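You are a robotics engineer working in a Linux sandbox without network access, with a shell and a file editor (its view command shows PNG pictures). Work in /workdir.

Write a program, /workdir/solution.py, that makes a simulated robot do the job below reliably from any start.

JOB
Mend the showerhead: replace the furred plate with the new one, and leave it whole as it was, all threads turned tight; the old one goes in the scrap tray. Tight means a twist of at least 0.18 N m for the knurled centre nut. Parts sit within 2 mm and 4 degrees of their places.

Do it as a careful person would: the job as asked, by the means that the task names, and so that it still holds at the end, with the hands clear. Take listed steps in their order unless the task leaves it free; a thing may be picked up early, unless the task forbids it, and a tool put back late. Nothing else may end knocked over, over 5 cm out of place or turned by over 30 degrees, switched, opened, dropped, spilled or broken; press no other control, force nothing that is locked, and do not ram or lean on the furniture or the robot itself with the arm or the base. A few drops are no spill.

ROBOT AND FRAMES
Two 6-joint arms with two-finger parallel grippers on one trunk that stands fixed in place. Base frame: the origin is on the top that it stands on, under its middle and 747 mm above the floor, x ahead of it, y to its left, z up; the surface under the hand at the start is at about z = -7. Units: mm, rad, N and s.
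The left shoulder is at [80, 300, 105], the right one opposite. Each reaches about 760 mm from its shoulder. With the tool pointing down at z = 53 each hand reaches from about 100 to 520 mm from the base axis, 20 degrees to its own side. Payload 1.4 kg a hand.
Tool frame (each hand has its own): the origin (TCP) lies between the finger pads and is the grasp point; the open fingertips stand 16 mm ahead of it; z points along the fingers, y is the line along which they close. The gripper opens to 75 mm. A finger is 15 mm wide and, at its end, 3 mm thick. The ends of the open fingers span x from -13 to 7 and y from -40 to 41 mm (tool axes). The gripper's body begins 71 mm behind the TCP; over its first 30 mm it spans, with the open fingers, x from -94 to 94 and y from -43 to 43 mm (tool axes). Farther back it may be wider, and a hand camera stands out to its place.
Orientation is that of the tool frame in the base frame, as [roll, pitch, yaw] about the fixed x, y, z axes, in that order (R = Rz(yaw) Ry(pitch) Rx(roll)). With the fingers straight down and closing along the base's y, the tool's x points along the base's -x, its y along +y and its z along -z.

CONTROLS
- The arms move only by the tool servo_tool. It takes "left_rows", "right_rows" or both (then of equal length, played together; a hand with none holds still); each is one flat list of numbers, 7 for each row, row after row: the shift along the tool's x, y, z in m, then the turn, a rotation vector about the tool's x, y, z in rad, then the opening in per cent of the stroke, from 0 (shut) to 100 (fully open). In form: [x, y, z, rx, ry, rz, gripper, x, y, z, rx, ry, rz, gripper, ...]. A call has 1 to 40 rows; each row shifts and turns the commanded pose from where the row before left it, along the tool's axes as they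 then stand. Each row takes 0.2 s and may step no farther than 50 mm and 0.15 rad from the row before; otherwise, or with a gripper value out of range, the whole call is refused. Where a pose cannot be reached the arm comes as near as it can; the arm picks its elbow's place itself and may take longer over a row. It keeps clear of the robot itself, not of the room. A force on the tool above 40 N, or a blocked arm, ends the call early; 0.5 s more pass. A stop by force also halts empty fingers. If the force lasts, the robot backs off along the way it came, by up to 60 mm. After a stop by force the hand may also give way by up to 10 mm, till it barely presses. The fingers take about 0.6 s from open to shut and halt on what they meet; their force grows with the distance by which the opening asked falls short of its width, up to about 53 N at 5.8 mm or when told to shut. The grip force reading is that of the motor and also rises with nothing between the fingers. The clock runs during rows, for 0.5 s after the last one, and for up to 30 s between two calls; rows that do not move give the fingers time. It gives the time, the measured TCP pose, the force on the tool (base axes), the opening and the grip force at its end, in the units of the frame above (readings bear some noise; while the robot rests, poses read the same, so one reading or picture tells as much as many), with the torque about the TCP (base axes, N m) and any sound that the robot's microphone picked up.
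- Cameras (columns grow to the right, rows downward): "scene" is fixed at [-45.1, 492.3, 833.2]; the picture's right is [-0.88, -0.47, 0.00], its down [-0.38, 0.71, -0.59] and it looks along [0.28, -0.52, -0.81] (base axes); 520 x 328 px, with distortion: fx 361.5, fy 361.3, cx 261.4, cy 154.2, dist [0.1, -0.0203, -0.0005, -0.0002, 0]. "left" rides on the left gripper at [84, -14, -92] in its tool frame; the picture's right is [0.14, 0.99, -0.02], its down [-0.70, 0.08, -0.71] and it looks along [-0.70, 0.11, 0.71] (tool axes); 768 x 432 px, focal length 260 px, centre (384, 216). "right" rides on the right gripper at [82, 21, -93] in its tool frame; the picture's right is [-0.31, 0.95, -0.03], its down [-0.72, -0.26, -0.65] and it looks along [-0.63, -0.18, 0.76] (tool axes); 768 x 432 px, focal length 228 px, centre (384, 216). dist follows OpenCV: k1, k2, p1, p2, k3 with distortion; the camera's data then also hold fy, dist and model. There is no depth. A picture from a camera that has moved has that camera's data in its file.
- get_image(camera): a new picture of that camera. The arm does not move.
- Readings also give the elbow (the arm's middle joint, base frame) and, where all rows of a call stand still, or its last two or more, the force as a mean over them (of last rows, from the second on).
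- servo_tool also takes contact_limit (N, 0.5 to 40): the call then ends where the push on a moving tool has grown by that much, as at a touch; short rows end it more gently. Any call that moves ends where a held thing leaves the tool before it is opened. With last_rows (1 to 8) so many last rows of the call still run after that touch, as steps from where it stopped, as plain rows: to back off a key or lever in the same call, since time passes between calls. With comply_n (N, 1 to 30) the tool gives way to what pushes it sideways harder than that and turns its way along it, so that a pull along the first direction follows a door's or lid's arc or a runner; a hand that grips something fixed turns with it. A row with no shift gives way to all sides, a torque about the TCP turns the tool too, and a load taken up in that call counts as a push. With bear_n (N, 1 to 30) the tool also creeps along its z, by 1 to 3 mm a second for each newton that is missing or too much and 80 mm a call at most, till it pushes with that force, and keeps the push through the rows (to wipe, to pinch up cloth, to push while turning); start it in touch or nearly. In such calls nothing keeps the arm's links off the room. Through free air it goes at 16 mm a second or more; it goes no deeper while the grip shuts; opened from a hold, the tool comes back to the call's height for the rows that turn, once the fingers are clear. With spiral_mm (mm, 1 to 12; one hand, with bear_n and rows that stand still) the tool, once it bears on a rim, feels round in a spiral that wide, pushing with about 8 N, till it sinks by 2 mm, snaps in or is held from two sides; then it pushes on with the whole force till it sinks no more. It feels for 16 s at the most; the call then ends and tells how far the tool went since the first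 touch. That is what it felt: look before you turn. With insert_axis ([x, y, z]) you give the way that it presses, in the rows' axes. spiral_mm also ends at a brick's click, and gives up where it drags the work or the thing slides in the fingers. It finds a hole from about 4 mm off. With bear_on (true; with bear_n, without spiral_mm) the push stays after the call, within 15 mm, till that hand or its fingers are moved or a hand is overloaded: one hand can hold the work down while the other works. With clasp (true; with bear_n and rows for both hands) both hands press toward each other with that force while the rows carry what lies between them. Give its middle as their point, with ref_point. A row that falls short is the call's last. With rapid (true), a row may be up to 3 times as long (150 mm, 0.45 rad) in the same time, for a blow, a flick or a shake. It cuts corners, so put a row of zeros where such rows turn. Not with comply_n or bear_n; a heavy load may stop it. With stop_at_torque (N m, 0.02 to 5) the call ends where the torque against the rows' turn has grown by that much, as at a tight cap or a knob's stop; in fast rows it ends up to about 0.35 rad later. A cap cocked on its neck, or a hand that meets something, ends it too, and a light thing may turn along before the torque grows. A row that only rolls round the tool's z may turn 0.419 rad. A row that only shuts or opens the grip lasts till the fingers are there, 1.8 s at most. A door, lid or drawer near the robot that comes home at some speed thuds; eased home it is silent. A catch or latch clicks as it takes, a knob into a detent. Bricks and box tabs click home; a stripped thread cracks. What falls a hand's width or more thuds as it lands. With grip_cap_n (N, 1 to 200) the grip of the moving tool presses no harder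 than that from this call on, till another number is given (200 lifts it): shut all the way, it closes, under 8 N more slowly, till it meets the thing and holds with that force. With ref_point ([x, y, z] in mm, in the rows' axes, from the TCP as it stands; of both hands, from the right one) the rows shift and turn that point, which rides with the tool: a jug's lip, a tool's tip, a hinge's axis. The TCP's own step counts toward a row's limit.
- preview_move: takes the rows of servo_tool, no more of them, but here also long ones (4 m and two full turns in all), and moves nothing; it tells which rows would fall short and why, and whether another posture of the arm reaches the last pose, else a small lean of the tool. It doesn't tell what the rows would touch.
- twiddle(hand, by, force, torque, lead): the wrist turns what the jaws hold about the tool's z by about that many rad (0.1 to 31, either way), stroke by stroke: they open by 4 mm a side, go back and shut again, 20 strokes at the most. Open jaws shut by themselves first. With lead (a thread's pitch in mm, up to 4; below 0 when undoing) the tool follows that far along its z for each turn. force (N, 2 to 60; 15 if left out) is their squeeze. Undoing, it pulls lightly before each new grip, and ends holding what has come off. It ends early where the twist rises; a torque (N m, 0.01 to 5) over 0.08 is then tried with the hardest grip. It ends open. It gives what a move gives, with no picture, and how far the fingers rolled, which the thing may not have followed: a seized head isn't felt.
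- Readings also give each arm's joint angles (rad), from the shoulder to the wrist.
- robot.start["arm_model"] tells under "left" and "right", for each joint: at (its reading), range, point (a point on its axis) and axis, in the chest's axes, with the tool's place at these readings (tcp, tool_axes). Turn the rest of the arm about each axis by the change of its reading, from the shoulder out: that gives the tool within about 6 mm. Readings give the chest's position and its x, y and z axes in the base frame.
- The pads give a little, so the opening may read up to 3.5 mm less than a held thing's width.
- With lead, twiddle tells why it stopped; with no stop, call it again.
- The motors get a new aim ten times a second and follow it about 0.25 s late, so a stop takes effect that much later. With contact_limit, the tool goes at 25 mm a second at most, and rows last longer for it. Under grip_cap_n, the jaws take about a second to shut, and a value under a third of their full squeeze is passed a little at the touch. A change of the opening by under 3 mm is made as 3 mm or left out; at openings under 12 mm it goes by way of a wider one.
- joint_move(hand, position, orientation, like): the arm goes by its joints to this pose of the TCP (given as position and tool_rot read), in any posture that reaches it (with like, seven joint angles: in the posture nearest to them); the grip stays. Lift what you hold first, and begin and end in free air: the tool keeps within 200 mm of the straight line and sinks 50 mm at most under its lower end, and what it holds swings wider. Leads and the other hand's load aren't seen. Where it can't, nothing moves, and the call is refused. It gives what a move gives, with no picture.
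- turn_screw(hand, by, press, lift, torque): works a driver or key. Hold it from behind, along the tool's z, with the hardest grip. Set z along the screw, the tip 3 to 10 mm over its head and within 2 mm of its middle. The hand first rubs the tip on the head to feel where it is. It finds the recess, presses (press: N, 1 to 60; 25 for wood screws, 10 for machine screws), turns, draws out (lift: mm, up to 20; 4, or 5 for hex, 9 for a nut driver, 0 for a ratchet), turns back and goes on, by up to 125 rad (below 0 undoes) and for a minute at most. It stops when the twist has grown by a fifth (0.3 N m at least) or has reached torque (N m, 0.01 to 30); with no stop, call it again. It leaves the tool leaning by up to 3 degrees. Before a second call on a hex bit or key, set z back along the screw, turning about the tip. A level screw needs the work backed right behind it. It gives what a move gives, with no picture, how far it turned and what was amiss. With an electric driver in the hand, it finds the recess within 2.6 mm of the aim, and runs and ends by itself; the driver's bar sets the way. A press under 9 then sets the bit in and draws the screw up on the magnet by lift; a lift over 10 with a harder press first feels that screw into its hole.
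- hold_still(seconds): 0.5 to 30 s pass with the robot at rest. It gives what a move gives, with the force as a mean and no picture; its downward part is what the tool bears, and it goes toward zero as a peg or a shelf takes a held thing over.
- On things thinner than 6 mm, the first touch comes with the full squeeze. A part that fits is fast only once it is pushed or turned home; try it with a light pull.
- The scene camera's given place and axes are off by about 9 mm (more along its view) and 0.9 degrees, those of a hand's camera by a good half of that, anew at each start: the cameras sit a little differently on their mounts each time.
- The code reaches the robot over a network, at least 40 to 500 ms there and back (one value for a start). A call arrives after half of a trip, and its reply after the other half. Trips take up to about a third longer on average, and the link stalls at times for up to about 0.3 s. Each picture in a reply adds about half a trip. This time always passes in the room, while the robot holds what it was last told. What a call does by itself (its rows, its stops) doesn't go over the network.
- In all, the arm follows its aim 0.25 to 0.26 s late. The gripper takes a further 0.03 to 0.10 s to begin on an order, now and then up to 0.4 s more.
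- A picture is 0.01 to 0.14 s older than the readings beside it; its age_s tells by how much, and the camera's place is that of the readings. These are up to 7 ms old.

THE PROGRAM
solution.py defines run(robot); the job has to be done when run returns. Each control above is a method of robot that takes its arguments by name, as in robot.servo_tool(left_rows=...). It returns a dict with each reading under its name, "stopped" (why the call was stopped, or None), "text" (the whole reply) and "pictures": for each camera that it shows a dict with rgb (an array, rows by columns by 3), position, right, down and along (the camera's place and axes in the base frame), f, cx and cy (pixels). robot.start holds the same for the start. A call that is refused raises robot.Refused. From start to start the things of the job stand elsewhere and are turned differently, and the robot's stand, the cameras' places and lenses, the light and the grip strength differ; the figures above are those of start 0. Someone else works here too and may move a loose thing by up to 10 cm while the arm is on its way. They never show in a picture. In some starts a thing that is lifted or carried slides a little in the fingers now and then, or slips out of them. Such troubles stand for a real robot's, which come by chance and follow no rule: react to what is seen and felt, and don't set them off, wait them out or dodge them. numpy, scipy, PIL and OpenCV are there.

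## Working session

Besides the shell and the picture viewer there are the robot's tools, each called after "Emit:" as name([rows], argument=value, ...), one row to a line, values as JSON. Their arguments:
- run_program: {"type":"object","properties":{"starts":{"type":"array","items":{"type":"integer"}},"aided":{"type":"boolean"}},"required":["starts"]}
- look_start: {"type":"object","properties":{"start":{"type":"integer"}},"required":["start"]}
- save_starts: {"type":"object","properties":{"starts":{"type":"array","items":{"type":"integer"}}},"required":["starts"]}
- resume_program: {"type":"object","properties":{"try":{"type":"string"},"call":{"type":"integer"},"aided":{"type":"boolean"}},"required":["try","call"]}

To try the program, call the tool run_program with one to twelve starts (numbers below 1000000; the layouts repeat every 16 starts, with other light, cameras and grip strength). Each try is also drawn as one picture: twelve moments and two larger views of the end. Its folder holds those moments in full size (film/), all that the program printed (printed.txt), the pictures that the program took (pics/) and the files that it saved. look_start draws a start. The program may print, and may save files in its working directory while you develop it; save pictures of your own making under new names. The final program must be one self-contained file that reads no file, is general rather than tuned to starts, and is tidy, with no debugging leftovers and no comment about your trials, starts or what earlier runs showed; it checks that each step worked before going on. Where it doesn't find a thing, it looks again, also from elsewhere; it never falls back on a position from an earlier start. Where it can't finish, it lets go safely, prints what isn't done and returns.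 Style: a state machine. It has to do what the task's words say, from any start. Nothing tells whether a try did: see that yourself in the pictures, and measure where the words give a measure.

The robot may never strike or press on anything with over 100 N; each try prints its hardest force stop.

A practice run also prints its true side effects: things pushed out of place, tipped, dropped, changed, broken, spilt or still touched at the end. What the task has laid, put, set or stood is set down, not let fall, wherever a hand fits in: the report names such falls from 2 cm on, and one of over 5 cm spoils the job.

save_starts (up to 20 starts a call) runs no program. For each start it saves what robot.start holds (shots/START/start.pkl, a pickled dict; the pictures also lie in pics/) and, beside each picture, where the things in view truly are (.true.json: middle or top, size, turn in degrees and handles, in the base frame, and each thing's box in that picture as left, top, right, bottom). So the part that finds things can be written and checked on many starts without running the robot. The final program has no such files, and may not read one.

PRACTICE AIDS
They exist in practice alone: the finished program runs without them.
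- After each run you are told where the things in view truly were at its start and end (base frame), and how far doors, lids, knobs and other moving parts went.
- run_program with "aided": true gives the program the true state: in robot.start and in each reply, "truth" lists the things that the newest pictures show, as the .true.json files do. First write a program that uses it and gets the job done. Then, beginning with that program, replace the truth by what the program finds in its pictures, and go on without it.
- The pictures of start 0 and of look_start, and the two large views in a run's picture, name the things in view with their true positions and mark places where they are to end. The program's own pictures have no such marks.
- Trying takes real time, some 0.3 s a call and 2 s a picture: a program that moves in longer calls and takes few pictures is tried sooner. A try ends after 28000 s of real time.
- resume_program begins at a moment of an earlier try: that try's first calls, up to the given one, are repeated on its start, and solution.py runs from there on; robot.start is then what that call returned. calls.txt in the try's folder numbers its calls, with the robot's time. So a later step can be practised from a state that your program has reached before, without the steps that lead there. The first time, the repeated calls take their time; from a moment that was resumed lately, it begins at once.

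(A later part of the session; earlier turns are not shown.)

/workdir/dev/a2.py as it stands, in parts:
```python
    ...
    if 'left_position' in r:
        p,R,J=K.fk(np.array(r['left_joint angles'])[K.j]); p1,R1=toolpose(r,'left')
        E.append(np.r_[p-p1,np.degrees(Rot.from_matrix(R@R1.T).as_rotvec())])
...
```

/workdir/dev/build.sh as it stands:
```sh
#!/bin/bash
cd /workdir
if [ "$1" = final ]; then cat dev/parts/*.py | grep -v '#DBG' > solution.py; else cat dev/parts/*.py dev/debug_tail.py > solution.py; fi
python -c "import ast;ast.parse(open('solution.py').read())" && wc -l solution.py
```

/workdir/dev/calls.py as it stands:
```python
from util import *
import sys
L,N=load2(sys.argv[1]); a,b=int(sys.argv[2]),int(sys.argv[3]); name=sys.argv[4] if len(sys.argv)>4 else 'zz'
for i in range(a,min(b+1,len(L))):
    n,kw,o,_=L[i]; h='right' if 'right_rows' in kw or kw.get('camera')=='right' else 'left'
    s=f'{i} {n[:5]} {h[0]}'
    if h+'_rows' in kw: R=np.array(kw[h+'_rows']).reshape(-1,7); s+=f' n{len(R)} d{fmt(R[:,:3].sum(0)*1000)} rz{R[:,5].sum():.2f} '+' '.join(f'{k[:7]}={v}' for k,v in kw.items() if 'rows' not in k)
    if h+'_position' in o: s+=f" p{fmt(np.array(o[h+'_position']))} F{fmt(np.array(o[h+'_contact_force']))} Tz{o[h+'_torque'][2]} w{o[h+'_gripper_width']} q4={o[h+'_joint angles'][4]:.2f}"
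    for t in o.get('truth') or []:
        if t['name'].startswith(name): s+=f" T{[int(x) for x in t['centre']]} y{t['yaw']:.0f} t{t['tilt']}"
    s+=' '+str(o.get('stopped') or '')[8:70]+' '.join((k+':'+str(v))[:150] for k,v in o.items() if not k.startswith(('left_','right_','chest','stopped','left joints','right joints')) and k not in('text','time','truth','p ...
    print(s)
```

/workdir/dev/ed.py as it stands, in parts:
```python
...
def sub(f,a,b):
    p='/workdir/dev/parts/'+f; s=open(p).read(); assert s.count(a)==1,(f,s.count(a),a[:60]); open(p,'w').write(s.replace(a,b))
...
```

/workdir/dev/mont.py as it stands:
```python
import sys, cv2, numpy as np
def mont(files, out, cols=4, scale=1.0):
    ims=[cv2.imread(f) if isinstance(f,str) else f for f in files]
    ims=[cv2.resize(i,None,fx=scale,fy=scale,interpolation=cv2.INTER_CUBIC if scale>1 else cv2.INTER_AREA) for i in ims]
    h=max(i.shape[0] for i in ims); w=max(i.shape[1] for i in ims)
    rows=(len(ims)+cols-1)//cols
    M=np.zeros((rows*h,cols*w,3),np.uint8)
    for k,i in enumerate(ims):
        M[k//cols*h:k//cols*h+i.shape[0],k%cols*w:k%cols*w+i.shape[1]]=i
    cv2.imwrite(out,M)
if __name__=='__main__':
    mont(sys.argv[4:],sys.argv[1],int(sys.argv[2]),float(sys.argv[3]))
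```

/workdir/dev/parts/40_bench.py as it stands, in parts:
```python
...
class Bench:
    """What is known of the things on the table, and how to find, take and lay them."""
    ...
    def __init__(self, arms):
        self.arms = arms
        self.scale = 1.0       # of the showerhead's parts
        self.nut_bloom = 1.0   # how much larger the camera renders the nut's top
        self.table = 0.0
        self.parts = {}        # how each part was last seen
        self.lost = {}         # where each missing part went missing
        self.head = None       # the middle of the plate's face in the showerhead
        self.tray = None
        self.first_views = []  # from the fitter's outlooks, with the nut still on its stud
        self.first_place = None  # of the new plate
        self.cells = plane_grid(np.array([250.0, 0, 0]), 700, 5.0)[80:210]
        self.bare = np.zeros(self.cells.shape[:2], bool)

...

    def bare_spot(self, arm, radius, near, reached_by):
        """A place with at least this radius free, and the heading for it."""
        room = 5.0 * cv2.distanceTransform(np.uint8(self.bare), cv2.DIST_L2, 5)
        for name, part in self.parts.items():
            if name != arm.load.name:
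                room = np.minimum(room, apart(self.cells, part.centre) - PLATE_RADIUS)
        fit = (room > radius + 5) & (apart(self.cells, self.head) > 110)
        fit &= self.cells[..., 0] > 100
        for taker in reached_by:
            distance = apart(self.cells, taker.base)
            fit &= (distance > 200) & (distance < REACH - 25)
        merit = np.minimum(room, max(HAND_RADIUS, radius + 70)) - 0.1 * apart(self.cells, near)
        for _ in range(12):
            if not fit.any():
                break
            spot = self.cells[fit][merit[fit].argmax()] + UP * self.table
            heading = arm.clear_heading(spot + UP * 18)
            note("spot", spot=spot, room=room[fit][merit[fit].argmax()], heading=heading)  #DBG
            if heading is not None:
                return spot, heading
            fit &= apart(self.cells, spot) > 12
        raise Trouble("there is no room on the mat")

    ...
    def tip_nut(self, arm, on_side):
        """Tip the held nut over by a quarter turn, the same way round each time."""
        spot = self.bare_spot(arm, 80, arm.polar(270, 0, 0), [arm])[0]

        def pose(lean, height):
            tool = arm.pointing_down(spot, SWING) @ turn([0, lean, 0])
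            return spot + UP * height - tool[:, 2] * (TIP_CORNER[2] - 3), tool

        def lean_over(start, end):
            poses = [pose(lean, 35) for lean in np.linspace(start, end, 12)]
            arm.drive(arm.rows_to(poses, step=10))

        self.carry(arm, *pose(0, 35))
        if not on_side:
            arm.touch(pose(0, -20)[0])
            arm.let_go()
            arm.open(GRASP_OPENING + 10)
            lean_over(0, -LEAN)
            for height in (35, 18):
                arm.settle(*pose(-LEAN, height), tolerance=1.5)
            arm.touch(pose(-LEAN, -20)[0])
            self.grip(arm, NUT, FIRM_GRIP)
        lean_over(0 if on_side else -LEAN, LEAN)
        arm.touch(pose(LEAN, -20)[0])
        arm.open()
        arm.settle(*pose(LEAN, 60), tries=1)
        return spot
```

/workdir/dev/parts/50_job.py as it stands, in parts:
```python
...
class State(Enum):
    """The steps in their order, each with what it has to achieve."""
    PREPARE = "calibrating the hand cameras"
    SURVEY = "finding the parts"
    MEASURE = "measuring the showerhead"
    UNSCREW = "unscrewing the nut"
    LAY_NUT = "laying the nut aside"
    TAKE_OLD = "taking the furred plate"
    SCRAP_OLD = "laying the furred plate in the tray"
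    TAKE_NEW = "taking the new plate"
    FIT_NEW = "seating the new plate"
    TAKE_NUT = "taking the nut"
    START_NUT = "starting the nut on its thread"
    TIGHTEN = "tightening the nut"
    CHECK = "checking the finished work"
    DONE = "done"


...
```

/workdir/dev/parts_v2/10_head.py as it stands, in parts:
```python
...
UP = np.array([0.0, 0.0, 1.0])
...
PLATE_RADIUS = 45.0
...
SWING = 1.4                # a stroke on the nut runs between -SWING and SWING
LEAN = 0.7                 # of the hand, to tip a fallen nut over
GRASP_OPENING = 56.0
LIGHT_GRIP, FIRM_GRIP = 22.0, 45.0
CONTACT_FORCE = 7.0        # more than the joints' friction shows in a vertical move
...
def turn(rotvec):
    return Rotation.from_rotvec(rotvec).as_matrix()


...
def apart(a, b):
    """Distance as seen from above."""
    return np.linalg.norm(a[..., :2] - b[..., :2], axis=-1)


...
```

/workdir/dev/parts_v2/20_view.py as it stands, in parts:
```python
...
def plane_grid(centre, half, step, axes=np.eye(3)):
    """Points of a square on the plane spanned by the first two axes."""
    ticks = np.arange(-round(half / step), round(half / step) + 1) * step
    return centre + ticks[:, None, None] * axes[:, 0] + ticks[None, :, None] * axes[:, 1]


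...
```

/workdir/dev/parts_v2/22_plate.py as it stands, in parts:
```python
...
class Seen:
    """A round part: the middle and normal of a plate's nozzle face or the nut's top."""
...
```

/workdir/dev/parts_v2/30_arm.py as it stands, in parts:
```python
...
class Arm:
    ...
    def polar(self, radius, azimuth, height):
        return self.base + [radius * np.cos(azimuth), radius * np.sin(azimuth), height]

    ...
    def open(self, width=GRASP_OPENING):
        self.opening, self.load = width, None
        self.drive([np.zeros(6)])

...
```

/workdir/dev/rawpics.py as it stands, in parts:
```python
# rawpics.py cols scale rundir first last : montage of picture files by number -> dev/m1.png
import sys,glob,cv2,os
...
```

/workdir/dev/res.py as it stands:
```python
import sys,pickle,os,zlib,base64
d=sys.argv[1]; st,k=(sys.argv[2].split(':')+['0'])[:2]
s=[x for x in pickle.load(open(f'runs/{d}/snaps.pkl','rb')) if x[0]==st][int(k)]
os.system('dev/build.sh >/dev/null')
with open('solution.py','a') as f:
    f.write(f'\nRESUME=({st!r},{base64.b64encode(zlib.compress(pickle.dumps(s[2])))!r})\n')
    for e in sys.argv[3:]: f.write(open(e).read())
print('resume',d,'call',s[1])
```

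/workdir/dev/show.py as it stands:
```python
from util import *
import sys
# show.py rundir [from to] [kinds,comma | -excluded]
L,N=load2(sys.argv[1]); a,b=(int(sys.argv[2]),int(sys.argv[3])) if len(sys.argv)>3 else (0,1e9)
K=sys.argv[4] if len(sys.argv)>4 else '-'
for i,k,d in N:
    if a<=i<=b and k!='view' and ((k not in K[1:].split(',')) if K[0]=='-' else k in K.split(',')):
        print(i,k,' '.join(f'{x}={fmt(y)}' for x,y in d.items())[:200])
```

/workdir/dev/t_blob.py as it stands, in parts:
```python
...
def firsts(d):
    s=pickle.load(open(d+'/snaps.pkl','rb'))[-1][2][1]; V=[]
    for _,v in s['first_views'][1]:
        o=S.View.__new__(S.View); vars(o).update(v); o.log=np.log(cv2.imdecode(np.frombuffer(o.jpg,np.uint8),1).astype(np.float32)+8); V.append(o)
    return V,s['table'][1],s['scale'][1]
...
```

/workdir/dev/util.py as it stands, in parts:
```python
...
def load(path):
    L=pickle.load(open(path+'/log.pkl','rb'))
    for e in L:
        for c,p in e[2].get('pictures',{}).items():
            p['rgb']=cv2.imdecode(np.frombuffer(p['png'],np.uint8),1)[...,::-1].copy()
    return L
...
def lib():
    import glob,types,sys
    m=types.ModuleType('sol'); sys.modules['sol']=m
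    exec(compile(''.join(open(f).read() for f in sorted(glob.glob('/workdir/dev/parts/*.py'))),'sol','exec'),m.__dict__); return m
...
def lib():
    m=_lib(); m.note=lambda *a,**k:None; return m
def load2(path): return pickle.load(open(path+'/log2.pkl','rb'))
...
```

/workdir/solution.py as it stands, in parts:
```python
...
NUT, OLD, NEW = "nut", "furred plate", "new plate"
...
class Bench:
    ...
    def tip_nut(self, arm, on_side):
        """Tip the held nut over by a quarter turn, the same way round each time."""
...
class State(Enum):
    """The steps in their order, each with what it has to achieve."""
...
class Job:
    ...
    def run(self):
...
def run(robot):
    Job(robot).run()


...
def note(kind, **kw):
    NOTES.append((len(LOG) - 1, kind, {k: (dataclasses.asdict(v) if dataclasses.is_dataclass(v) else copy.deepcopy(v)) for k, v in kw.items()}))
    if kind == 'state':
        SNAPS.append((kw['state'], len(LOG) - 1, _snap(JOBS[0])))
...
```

```bash
cd /workdir; python dev/show.py runs/033_start30015 0 200 -view,seat,state | cut -c1-150 | head -60
```

```text
10 search seen={nut [297.6 326.1 13.3] [-0.00 -0.00 -1.00] 0.975}
14 see name=nut seen={nut [300.7 317.0 10.7] [-0.00 -0.00 -1.00] 0.972} near=[297.6 326.1 13.3]
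21 see name=nut seen={nut [300.5 315.7 11.8] [-0.00 -0.00 -1.00] 0.947} near=[300.7 317.0 10.7]
24 see name=nut seen={nut [300.2 315.3 10.8] [-0.00 -0.00 -1.00] 0.863} near=[300.5 315.7 11.8]
29 grip name=nut width=31.1 force=22
30 spot spot=[330.0 325.0 0.5] room=150 heading=0
50 grip name=nut width=0 force=45
51 trouble text=the fingers did not close on the nut
55 see name=nut seen=None near=[300.2 315.3 10.8]
55 trouble text=the nut is not where it was
65 search seen={nut [323.5 331.7 14.7] [-0.00 -0.00 -1.00] 0.893}
69 see name=nut seen={nut [327.7 322.7 11.5] [-0.00 -0.00 -1.00] 0.874} near=[323.5 331.7 14.7]
72 see name=nut seen={nut [327.5 321.5 10.6] [-0.00 -0.00 -1.00] 0.972} near=[327.7 322.7 11.5]
74 see name=nut seen={nut [327.2 321.3 11.1] [-0.00 -0.00 -1.00] 0.848} near=[327.5 321.5 10.6]
76 grip name=nut width=30.4 force=22
77 spot spot=[330.0 325.0 0.5] room=150 heading=0
98 grip name=nut width=0 force=45
99 trouble text=the fingers did not close on the nut
103 see name=nut seen={nut [328.1 323.4 11.9] [-0.00 -0.00 -1.00] 0.845} near=[327.2 321.3 11.1]
110 see name=nut seen={nut [328.7 323.5 11.7] [-0.00 -0.00 -1.00] 0.934} near=[328.1 323.4 11.9]
117 see name=nut seen={nut [328.1 323.1 11.0] [-0.00 -0.00 -1.00] 0.918} near=[328.7 323.5 11.7]
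121 grip name=nut width=31.1 force=22
122 spot spot=[330.0 325.0 0.5] room=150 heading=0
144 grip name=nut width=0 force=45
145 trouble text=the fingers did not close on the nut
149 see name=nut seen={nut [328.3 323.2 11.3] [-0.00 -0.00 -1.00] 0.863} near=[328.1 323.1 11.0]
151 see name=nut seen={nut [328.7 323.1 10.6] [-0.00 -0.00 -1.00] 0.919} near=[328.3 323.2 11.3]
158 see name=nut seen={nut [328.4 323.2 10.5] [-0.00 -0.00 -1.00] 0.903} near=[328.7 323.1 10.6]
161 grip name=nut width=31.1 force=22
162 spot spot=[330.0 325.0 0.5] room=150 heading=0
185 grip name=nut width=0 force=45
186 trouble text=the fingers did not close on the nut
190 see name=nut seen={nut [327.8 329.5 12.2] [-0.00 -0.00 -1.00] 0.887} near=[328.4 323.2 10.5]
196 see name=nut seen={nut [328.5 329.8 11.5] [-0.00 -0.00 -1.00] 0.881} near=[327.8 329.5 12.2]
```

```bash
cd /workdir && python dev/calls.py runs/033_start30015 38 52 knu | cut -c1-150; python - <<'E'
import sys; sys.path.insert(0,'dev')
from util import *
L,N=load2('runs/033_start30015')
for i in (43,44,45,46,49): print(i,L[i][2]['left_joint angles'],L[i][2]['left_torque'],L[i][2]['left_tool_rot'],L[i][2]['text'][:150].replace('\n',' '))
E
ls runs/033_start30015/film
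```

```text
38 servo l n1 d[-0.2 0.2 4.0] rz-0.00  p[330.8 325.1 18.0] F[1.5 0.8 4.8] Tz0.01 w31.1 q4=0.87 T[329, 321, 7] y23 t177 
39 servo l n1 d[-0.1 0.6 4.0] rz-0.00  p[330.8 325.1 17.8] F[1.4 1.3 7.3] Tz0.0 w31.1 q4=0.87 T[329, 321, 7] y23 t177 
40 servo l n1 d[0.3 -0.2 -5.8] rz0.00  p[330.7 324.4 18.0] F[0.0 0.3 2.9] Tz-0.01 w31.1 q4=0.87 T[329, 321, 7] y23 t177 
41 servo l n1 d[0.00 0.00 0.00] rz0.00  p[328.1 324.6 18.2] F[-0.3 1.7 5.0] Tz0.01 w40.9 q4=0.88 T[329, 321, 6] y23 t180 
42 servo l n3 d[2.7 -0.9 -44.9] rz0.00  p[325.7 324.3 55.2] F[0.5 -0.4 -1.6] Tz0.03 w41.3 q4=1.04 
43 servo l n1 d[0.00 0.00 0.00] rz0.00  p[325.5 324.0 55.7] F[-0.5 -0.5 -2.3] Tz-0.01 w66.1 q4=1.05 
44 servo l n12 d[7.2 -4.2 7.8] rz0.00  p[333.9 317.0 50.4] F[0.50 0.80 0.20] Tz-0.01 w66.1 q4=0.99 
45 servo l n1 d[3.4 4.9 3.3] rz0.02  p[330.3 316.6 46.4] F[2.8 0.2 1.7] Tz-0.04 w66.1 q4=1.00 
46 servo l n1 d[11.0 1.9 14.2] rz0.01  p[330.9 316.1 38.2] F[-0.3 2.2 11.4] Tz-0.25 w66.1 q4=0.97 
47 servo l n1 d[-5.4 -0.4 -7.2] rz-0.01  p[328.0 316.0 39.2] F[-1.0 3.9 4.8] Tz-0.13 w66.1 q4=0.99 
48 servo l n1 d[2.1 -0.6 3.5] rz-0.00  p[328.5 316.1 39.0] F[-1.8 2.9 8.3] Tz-0.17 w66.1 q4=0.98 
49 servo l n1 d[-4.0 -0.3 -5.3] rz0.00  p[327.5 316.0 39.5] F[0.1 3.0 3.6] Tz-0.08 w66.1 q4=0.99 
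50 servo l n2 d[0.00 0.00 0.00] rz0.00 grip_ca=45.0 p[327.9 316.2 40.2] F[-1.3 3.2 3.7] Tz-0.1 w0.0 q4=1.00 
51 servo l n1 d[0.00 0.00 0.00] rz0.00  p[327.7 316.6 40.4] F[-0.60 0.00 -0.50] Tz-0.03 w56.0 q4=1.00 
52 previ l n5 d[-36.9 4.4 47.5] rz1.38  every row is in reach:
43 [-0.283, 0.08, 0.0, 2.033, 1.047, 1.51, 1.208] [0.0, -0.01, -0.01] [-3.138, -0.065, -1.651] time: 550.4 left_position: [325.5, 324.0, 55.7] left_tool_rot: [-3.138, -0.065, -1.651] left_contact_force: [-0.5, -0.5, -2.3] left_mean force: [-0.46
44 [0.187, 0.021, 0.0, 2.14, 0.991, 2.231, 1.712] [-0.09, -0.02, -0.01] [-3.047, 0.654, -1.588] time: 553.4 left_position: [333.9, 317.0, 50.4] left_tool_rot: [-3.047, 0.654, -1.588] left_contact_force: [0.5, 0.8, 0.2] left_torque: [-0.09, -0.02,
45 [0.19, 0.035, 0.0, 2.142, 1.004, 2.231, 1.717] [-0.04, 0.03, -0.04] [-3.077, 0.658, -1.606] time: 554.1 left_position: [330.3, 316.6, 46.4] left_tool_rot: [-3.077, 0.658, -1.606] left_contact_force: [2.8, 0.2, 1.7] left_torque: [-0.04, 0.03, 
46 [0.185, 0.051, 0.0, 2.159, 0.969, 2.22, 1.702] [-1.78, -0.01, -0.25] [-3.087, 0.647, -1.62] time: 554.9 left_position: [330.9, 316.1, 38.2] left_tool_rot: [-3.087, 0.647, -1.62] left_contact_force: [-0.3, 2.2, 11.4] left_torque: [-1.78, -0.01
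49 [0.19, 0.049, 0.0, 2.157, 0.991, 2.222, 1.728] [-0.83, 0.13, -0.08] [-3.091, 0.651, -1.606] time: 557.3 left_position: [327.5, 316.0, 39.5] left_tool_rot: [-3.091, 0.651, -1.606] left_contact_force: [0.1, 3.0, 3.6] left_torque: [-0.83, 0.13, 
00_0s.png
01_46s.png
02_92s.png
03_137s.png
04_198s.png
05_283s.png
06_396s.png
07_547s.png
08_754s.png
09_890s.png
10_1040s.png
11_1210s.png
```

View /workdir/runs/033_start30015/film.png

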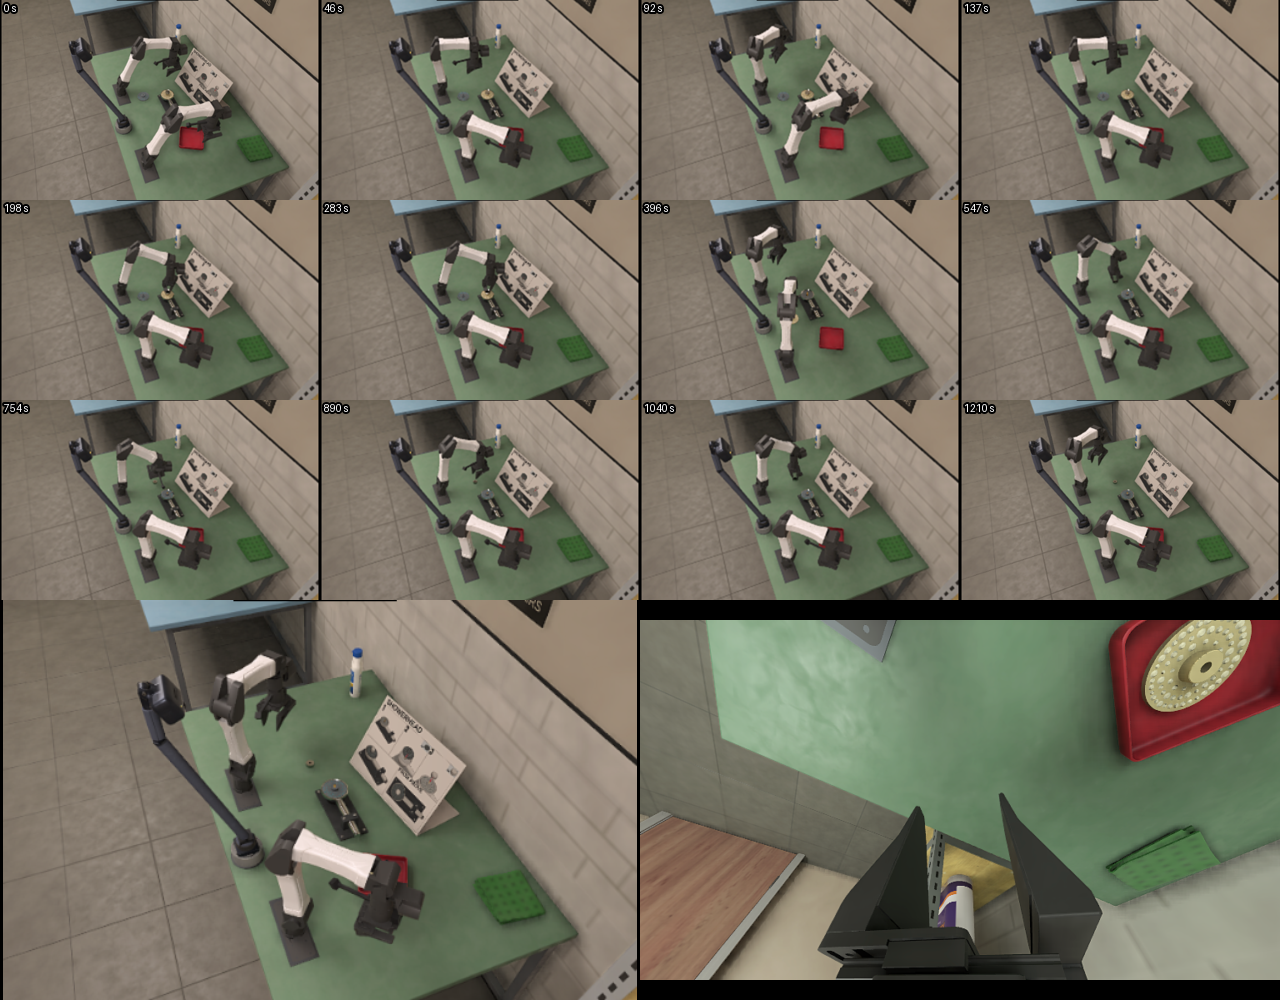

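```bash
cd /workdir; cat dev/debug_tail.py | head -60
```

```text
import pickle, copy, traceback, dataclasses, zlib, base64
LOG, NOTES, SNAPS, JOBS, RESUME = [], [], [], [], None
def _plain(v):
    if isinstance(v, Arm): return ('Arm', v.name)
    if isinstance(v, State): return ('State', v.name)
    if isinstance(v, View):
        if not hasattr(v, 'jpg'): v.jpg = cv2.imencode('.jpg', np.uint8(np.exp(v.log) - 7.5), [cv2.IMWRITE_JPEG_QUALITY, 92])[1].tobytes()
        return ('View', {k: x for k, x in vars(v).items() if k != 'log'})
    if dataclasses.is_dataclass(v): return (type(v).__name__, dataclasses.asdict(v))
    if isinstance(v, dict): return ('dict', {k: _plain(x) for k, x in v.items()})
    if isinstance(v, (list, set)): return (type(v).__name__, [_plain(x) for x in v])
    return ('', copy.deepcopy(v))
def _rich(p, arms):
    t, v = p
    if t == 'Arm': return arms[v]
    if t == 'State': return State[v]
    if t == 'View':
        o = View.__new__(View); vars(o).update(v); o.log = np.log(cv2.imdecode(np.frombuffer(o.jpg, np.uint8), 1).astype(np.float32) + 8); return o
    if t == 'dict': return {k: _rich(x, arms) for k, x in v.items()}
    if t in ('list', 'set'): return {'list': list, 'set': set}[t](_rich(x, arms) for x in v)
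    return globals()[t](**v) if t else v
def _objects(job):
    arms = sorted(job.bench.arms, key=lambda a: a.name)
    return [job, job.bench, *arms, *[a.chain for a in arms]]
def _snap(job):
    return [{k: _plain(v) for k, v in vars(o).items() if k not in ('bench', 'cells', 'link', 'chain')} for o in _objects(job)]
def _restore(job, blob):
    arms = {a.name: a for a in job.bench.arms}
    for o, d in zip(_objects(job), pickle.loads(zlib.decompress(base64.b64decode(blob)))):
        for k, p in d.items(): setattr(o, k, _rich(p, arms))
def note(kind, **kw):
    NOTES.append((len(LOG) - 1, kind, {k: (dataclasses.asdict(v) if dataclasses.is_dataclass(v) else copy.deepcopy(v)) for k, v in kw.items()}))
    if kind == 'state':
        SNAPS.append((kw['state'], len(LOG) - 1, _snap(JOBS[0])))
def _strip(r):
    return {k: ({c: {a: b for a, b in p.items() if a != 'rgb'} for c, p in v.items()} if k == 'pictures' else v) for k, v in r.items()}
def true(prefix):
    for e in LOG[::-1]:
        for t in e[2].get('truth') or []:
            if t['name'].startswith(prefix) and 'centre' in t: return t
class Spy:
    def __init__(s, robot):
        s.r, s.start, s.Refused = robot, robot.start, robot.Refused
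        LOG.append(('start', {}, _strip(robot.start), ''))
    def __getattr__(s, name):
        def f(**kw):
            o = getattr(s.r, name)(**kw); LOG.append((name, kw, _strip(o), '')); return o
        return f
def experiment(job):
    job.run()
def run(robot):
    try:
        job = Job(Spy(robot)); JOBS.append(job)
        if RESUME: _restore(job, RESUME[1]); job.state = State[RESUME[0]]
        experiment(job)
    except Exception: print('\n'.join(l[:150] for l in traceback.format_exc().splitlines() if '^^' not in l)[-400:])
    finally:
        pickle.dump((LOG, NOTES), open('log2.pkl', 'wb')); pickle.dump(SNAPS, open('snaps.pkl', 'wb'))
```

```bash
cd /workdir && cat > dev/t_room.py <<'E'
from util import *
from mont import mont
import glob
S=lib(); cells=S.plane_grid(np.array([250.0,0,0]),700,5.0)[80:210]; ap=S.apart
done={}
for d in sorted(glob.glob('runs/029_*')+glob.glob('runs/03[02]_*')): done[int(d.split('start')[1])%16]=d
ims=[]
for k in sorted(done):
    d=done[k]; sn=[x for x in pickle.load(open(d+'/snaps.pkl','rb')) if x[0]=='TAKE_NUT'][-1][2][1]
    bare=sn['bare'][1]; head=sn['head'][1]; base=np.array([60,300.,0]) if sn['arms'][1][0][1]=='left' else np.array([60,-300.,0])
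    room=5*cv2.distanceTransform(np.uint8(bare),cv2.DIST_L2,5); r=ap(cells,base); near=base+[270,0,0]
    out=[]
    im=cv2.cvtColor(np.uint8(bare)*120,cv2.COLOR_GRAY2BGR)
    for rm,col in((room,(0,255,0)),(np.minimum(room,ap(cells,sn['first_place'][1])-45),(0,0,255))):
      for sat in (150,230):
        fit=(rm>85)&(ap(cells,head)>110)&(cells[...,0]>100)&(r>200)&(r<415)
        m=np.minimum(rm,sat)-.1*ap(cells,near); j=np.unravel_index(np.where(fit,m,-9e9).argmax(),m.shape)
        out.append('%s room%3d head%3d r%3d|'%(cells[j][:2].astype(int),rm[j],ap(cells[j],head),r[j]))
        if sat>150: cv2.circle(im,(int(j[1]),int(j[0])),2,col,-1)
    print(k,*out); cv2.circle(im,(int((head[1]+700)/5),int((head[0]+50)/5)),9,(255,255,0),1); cv2.putText(im,str(k),(2,14),0,.5,(0,255,255)); ims.append(im)
mont(ims,'dev/m1.png',4,1.3)
E
python dev/t_room.py
```

```text
0 [330 330] room151 head223 r271| [325 360] room179 head250 r271| [395 380] room149 head295 r344| [395 380] room149 head295 r344|
1 [255 420] room145 head205 r228| [255 420] room145 head205 r228| [425 415] room125 head239 r382| [425 415] room125 head239 r382|
2 [340 340] room150 head208 r282| [380 350] room170 head235 r323| [470 320] room122 head272 r410| [470 320] room122 head272 r410|
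3 [280 350] room150 head208 r225| [270 360] room159 head218 r218| [190 525] room149 head392 r259| [190 530] room150 head397 r264|
4 [280 405] room146 head223 r243| [280 405] room146 head223 r243| [380 410] room125 head192 r338| [380 410] room125 head192 r338|
5 [305 290] room149 head221 r245| [280 295] room173 head233 r220| [185 535] room148 head491 r266| [185 535] room148 head491 r266|
6 [330 300] room194 head265 r270| [415 300] room227 head304 r355| [385 375] room150 head355 r333| [470 350] room187 head377 r413|
7 [330 300] room151 head227 r270| [470 350] room222 head288 r413| [275 325] room151 head267 r216| [280 375] room173 head312 r232|
8 [330 300] room196 head256 r270| [335 320] room214 head276 r275| [425 385] room151 head353 r374| [465 375] room172 head357 r411|
9 [310 320] room150 head238 r250| [290 360] room191 head278 r237| [310 320] room150 head238 r250| [290 360] room191 head278 r237|
10 [330 300] room170 head272 r270| [295 295] room204 head271 r235| [330 300] room170 head272 r270| [310 340] room198 head314 r253|
11 [330 300] room170 head233 r270| [320 335] room205 head269 r262| [380 355] room150 head284 r324| [435 350] room185 head287 r378|
12 [175 535] room142 head487 r261| [175 535] room142 head487 r261| [175 535] room142 head487 r261| [175 535] room142 head487 r261|
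13 [330 300] room196 head283 r270| [350 305] room215 head287 r290| [345 370] room150 head352 r293| [455 350] room178 head346 r398|
14 [330 300] room206 head267 r270| [340 315] room223 head282 r280| [350 370] room150 head338 r298| [435 360] room186 head345 r379|
15 [330 325] room150 head202 r271| [310 355] room180 head235 r255| [335 330] room150 head207 r276| [320 365] room169 head243 r268|
```

View /workdir/dev/m1.png

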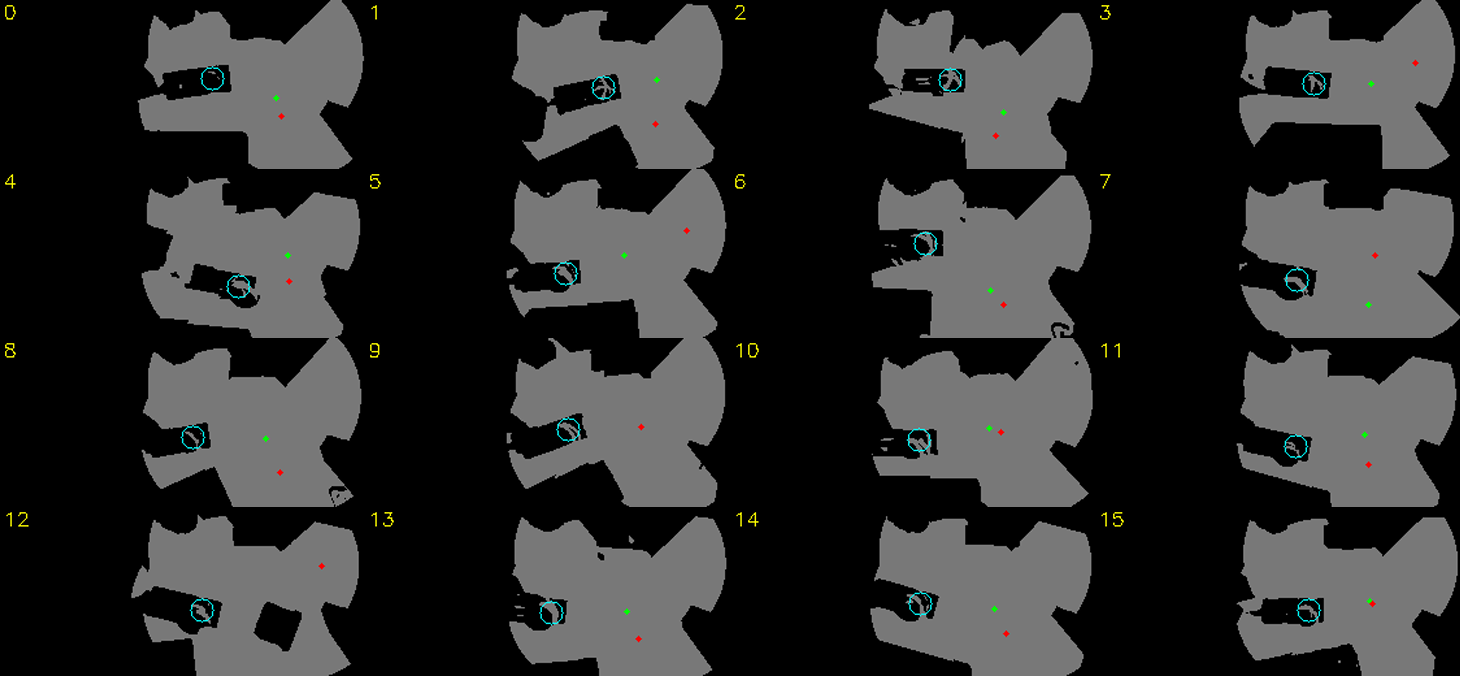

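```bash
cd /workdir/dev && python - <<'E'
from ed import *
sub('40_bench.py','''    def bare_spot(self, arm, radius, near, reached_by):
        """A place with at least this radius free, and the heading for it."""
        room = 5.0 * cv2.distanceTransform(np.uint8(self.bare), cv2.DIST_L2, 5)
        for name, part in self.parts.items():
            if name != arm.load.name:
                room = np.minimum(room, apart(self.cells, part.centre) - PLATE_RADIUS)
''','''    def room_on_mat(self, arm, leaning=False):
        """The free radius round each cell.  A leaning hand needs room under its camera too."""
        room = CELL * cv2.distanceTransform(np.uint8(self.bare), cv2.DIST_L2, 5)
        for name, part in self.parts.items():
            if name != arm.load.name:
                room = np.minimum(room, apart(self.cells, part.centre) - PLATE_RADIUS)
        if leaning:
            outward = (self.cells - arm.base) / (apart(self.cells, arm.base)[..., None] + 1e-9)
            cameras = self.cells - CAMERA_OVERHANG * outward @ turn(UP * SWING).T
            columns_and_rows = np.float32(cameras - self.cells[0, 0])[..., 1::-1] / CELL
            room = np.minimum(room, 60 + cv2.remap(room, columns_and_rows, None, cv2.INTER_LINEAR))
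        return room

    def bare_spot(self, arm, radius, near, reached_by, leaning=False):
        """A place with at least this radius free, and the heading for it."""
        room = self.room_on_mat(arm, leaning)
''')
sub('40_bench.py','700, 5.0)[80:210]','700, CELL)[80:210]')
sub('40_bench.py','arm.polar(270, 0, 0), [arm])[0]','arm.polar(270, 0, 0), [arm], leaning=True)[0]')
sub('10_head.py','''GRASP_OPENING = 56.0
''','''CAMERA_OVERHANG = 140.0    # of the leaning hand, from its fingertips
CELL = 5.0                 # of the map of the mat
GRASP_OPENING = 56.0
''')
E
cd /workdir && cat > dev/t_room.py <<'E'
from util import *
from mont import mont
import glob,types
S=lib(); ap=S.apart
done={}
for d in sorted(glob.glob('runs/029_*')+glob.glob('runs/03[02]_*')): done[int(d.split('start')[1])%16]=d
ims=[]
for k in sorted(done):
    d=done[k]; sn=[x for x in pickle.load(open(d+'/snaps.pkl','rb')) if x[0]=='TAKE_NUT'][-1][2][1]
    b=S.Bench([]); b.bare=sn['bare'][1]; b.head=head=sn['head'][1]; base=np.array([60,300.,0])
    arm=types.SimpleNamespace(base=base,load=S.Seen('nut',0,0),clear_heading=lambda p:0)
    out=[]; im=cv2.cvtColor(np.uint8(b.bare)*120,cv2.COLOR_GRAY2BGR); px=lambda p:(int((p[1]+700)/5),int((p[0]+50)/5))
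    for pl,col in((head,(0,255,0)),(sn['first_place'][1],(0,0,255))):
        b.parts={'a':S.Seen('a',head,0),'b':S.Seen('b',pl,0)}
        s=b.bare_spot(arm,80,base+[270,0,0],[arm],True)[0]; x=-S.turn(S.UP*1.4)@(s-base)/ap(s,base)
        out.append('%s room%3d head%3d r%3d|'%(s[:2].astype(int),b.room_on_mat(arm,True)[px(s)[::-1]],ap(s,head),ap(s,base)))
        cv2.circle(im,px(s),2,col,-1); cv2.line(im,px(s+175*x),px(s-145*x),col); cv2.circle(im,px(pl),9,col,1)
    print(k,*out); cv2.putText(im,str(k),(2,14),0,.5,(0,255,255)); ims.append(im)
mont(ims,'dev/m1.png',4,1.3)
E
python dev/t_room.py
```

```text
0 [350 385] room150 head281 r302| [385 350] room131 head264 r328|
1 [190 525] room145 head322 r259| [390 365] room 98 head178 r336|
2 [370 375] room147 head252 r318| [195 565] room127 head422 r297|
3 [255 415] room148 head274 r226| [175 535] room148 head405 r261|
4 [260 360] room130 head200 r208| [185 545] room134 head392 r275|
5 [305 350] room149 head280 r250| [185 535] room148 head491 r266|
6 [340 330] room150 head296 r281| [435 335] room149 head345 r376|
7 [275 290] room151 head234 r215| [265 300] room150 head248 r205|
8 [320 330] room150 head286 r261| [435 375] room150 head347 r382|
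9 [315 380] room150 head298 r267| [315 380] room150 head298 r267|
10 [330 320] room150 head292 r270| [330 320] room150 head292 r270|
11 [280 280] room150 head228 r220| [390 355] room150 head285 r334|
12 [155 545] room135 head504 r262| [155 545] room135 head504 r262|
13 [330 305] room151 head288 r270| [430 365] room150 head354 r375|
14 [330 325] room150 head292 r271| [420 345] room150 head327 r362|
15 [295 405] room150 head287 r257| [295 405] room150 head287 r257|
```

View /workdir/dev/m1.png

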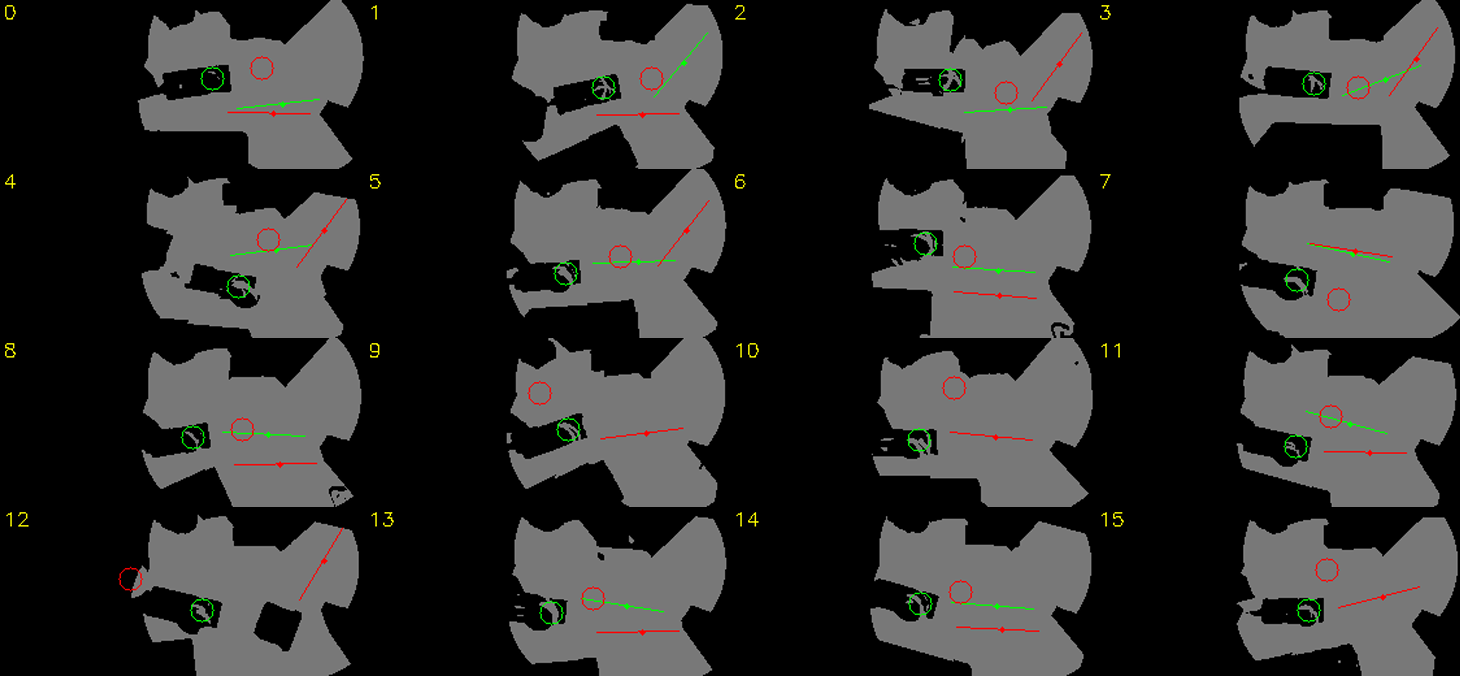

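```bash
cd /workdir; dev/build.sh && python dev/smoke.py && python dev/res.py 032_start30015 TAKE_NUT:1; cat dev/x_drop.py; cat dev/x_a.py
```

```text
1574 solution.py
undefined set()
replayed 61
resume 032_start30015 call 329
def until(job, stop, limit=12):
    for _ in range(limit):
        if job.state in stop and job.bench.holder: return True
        note('state', state=job.state.name)
        try:
            job.state = getattr(job, job.state.name.lower())(); job.retrying = False
        except FAULTS as fault:
            print('   ', len(LOG), job.state.name, str(fault)[:60]); note('trouble', text=str(fault)); job.retrying = True
            if isinstance(fault, Loss): job.bench.lost[fault.name] = fault.place
    return False
def T(p):
    t = true(p); return t['centre'], t['tilt']
def drop(job, point, heading=SWING):
    bench = job.bench; arm = bench.holder; name = arm.load.name
    bench.carry(arm, *bench.pose_for_load(arm, point, heading))
    arm.settle(*bench.pose_for_load(arm, point, heading), tries=2)
    arm.open(); bench.lost[name] = arm.tcp
    arm.link.call('hold_still', seconds=3); arm.look()
def nut_drops(job, offsets):
    bench = job.bench
    until(job, [State.START_NUT])
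    for off in offsets:
        drop(job, bench.head + off); print(len(LOG), off, T('knu'))
        job.state = State.TAKE_NUT
        ok = until(job, [State.START_NUT], 7); print('  ->', ok, T('knu'))
        if not ok: return
def plate_drops(job, points, take, stop, p):
    bench = job.bench
    until(job, [stop])
    for point in points:
        drop(job, point); print(len(LOG), np.round(point - bench.head), T(p))
        job.state = take
        ok = until(job, [stop], 6); print('  ->', ok, T(p))
        if not ok: return
        a = bench.holder; a.settle(a.tcp + UP * 30, a.tool, tries=1)
        try: s = bench.see_load(a); print('  load', np.round(a.load.centre), np.round(a.load.normal, 2))
        except Trouble as t: print(t)
def experiment(job):
    h = job.bench.head
    plate_drops(job, [h + o for o in [(0, 0, 48), (-6, 5, 48), (-20, 20, 48), (-40, 40, 48), (-55, 55, 31)]], State.TAKE_NEW, State.FIT_NEW, 'new')
```

Emit:
resume_program(try="032_start30015", call=329, aided=true)

```text
start 30015: the program ran to its end; ended at 905 s after 291 calls; force stops 0; side effects: none; picture: runs/034_start30015/film.png
truly, at the start (base frame, mm): new plate middle [199.0, 216.0, 8.0], turned 71.0 degrees; knurled centre nut middle [351.0, 128.0, 78.0], turned -89.0 degrees; furred plate middle [351.0, 128.0, 61.0], turned -89.0 degrees; scrap tray top [375.0, -232.0, 3.0], turned -116.0 degrees; scrap tray middle [375.0, -232.0, 12.0], turned -116.0 degrees; leaflet middle [604.0, 102.0, 128.0], turned -79.0 degrees; polishing cloth middle [704.0, -419.0, 9.0], turned -95.0 degrees
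truly, at the end (base frame, mm): new plate middle [351.0, 128.0, 61.0], turned 116.0 degrees; knurled centre nut middle [351.0, 128.0, 78.0], turned 50.0 degrees; furred plate middle [370.0, -235.0, 12.0], turned 103.0 degrees; scrap tray top [375.0, -232.0, 3.0], turned -116.0 degrees; scrap tray middle [375.0, -232.0, 12.0], turned -116.0 degrees
The showerhead is mended.
```

```bash
cd /workdir && cat > dev/x_tip2.py <<'E'
def experiment(job):
    bench = job.bench
    def once(name):
        def f():
            delattr(job, name); note('tag', tag='owntip')
            bench.lost[NUT] = bench.tip_nut(bench.holder, False)
            return State.TAKE_NUT
        setattr(job, name, f)
    once('lay_nut'); once('start_nut'); job.VISITS = 24
    job.run()
E
dev/build.sh && cat dev/x_tip2.py >> solution.py && python dev/smoke.py
```

```text
1574 solution.py
undefined set()Traceback (most recent call last):
  File "/workdir/solution.py", line 1571, in run
    experiment(job)
    ~~~~~~~~~~^^^^^
  File "/workdir/solution.py", line 1584, in experiment
    job.run()
    ~~~~~~~^^
  File "/workdir/solution.py", line 1134, in run
    self.state = getattr(self, self.state.name.lower())()
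                 ~~~~~~~~~~~~~~~~~~~~~~~~~~~~~~~~~~~~~~^^
  File "/workdir/solution.py", line 1344, in measure
    views.append(arm.look())
                 ~~~~~~~~^^
  File "/workdir/solution.py", line 697, in look
    picture = dict(self.link.call("get_image", camera=self.name)["pictures"][self.name])
                   ~~~~~~~~~~~~~~^^^^^^^^^^^^^^^^^^^^^^^^^^^^^^^
  File "/workdir/solution.py", line 490, in call
    reply = getattr(self.robot, control)(**arguments)
  File "/workdir/solution.py", line 1563, in f
    o = getattr(s.r, name)(**kw); LOG.append((name, kw, _strip(o), '')); return o
  File "/workdir/dev/smoke.py", line 15, in f
    if R.i>=len(L) or L[R.i][0]!=n or R.i>int((sys.argv+[60])[1]): raise End
                                                                   ^^^^^^^^^
End

During handling of the above exception, another exception occurred:

Traceback (most recent call last):
  File "/workdir/dev/smoke.py", line 21, in <module>
    try: runpy.run_path('/workdir/solution.py')['run'](R())
         ~~~~~~~~~~~~~~~~~~~~~~~~~~~~~~~~~~~~~~~~~~~~~^^^^^
  File "/workdir/solution.py", line 1574, in run
    pickle.dump((LOG, NOTES), open('log2.pkl', 'wb')); pickle.dump(SNAPS, open('snaps.pkl', 'wb'))
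                                                       ~~~~~~~~~~~^^^^^^^^^^^^^^^^^^^^^^^^^^^^^^^^
AttributeError: Can't get local object 'experiment.<locals>.once.<locals>.f'
```

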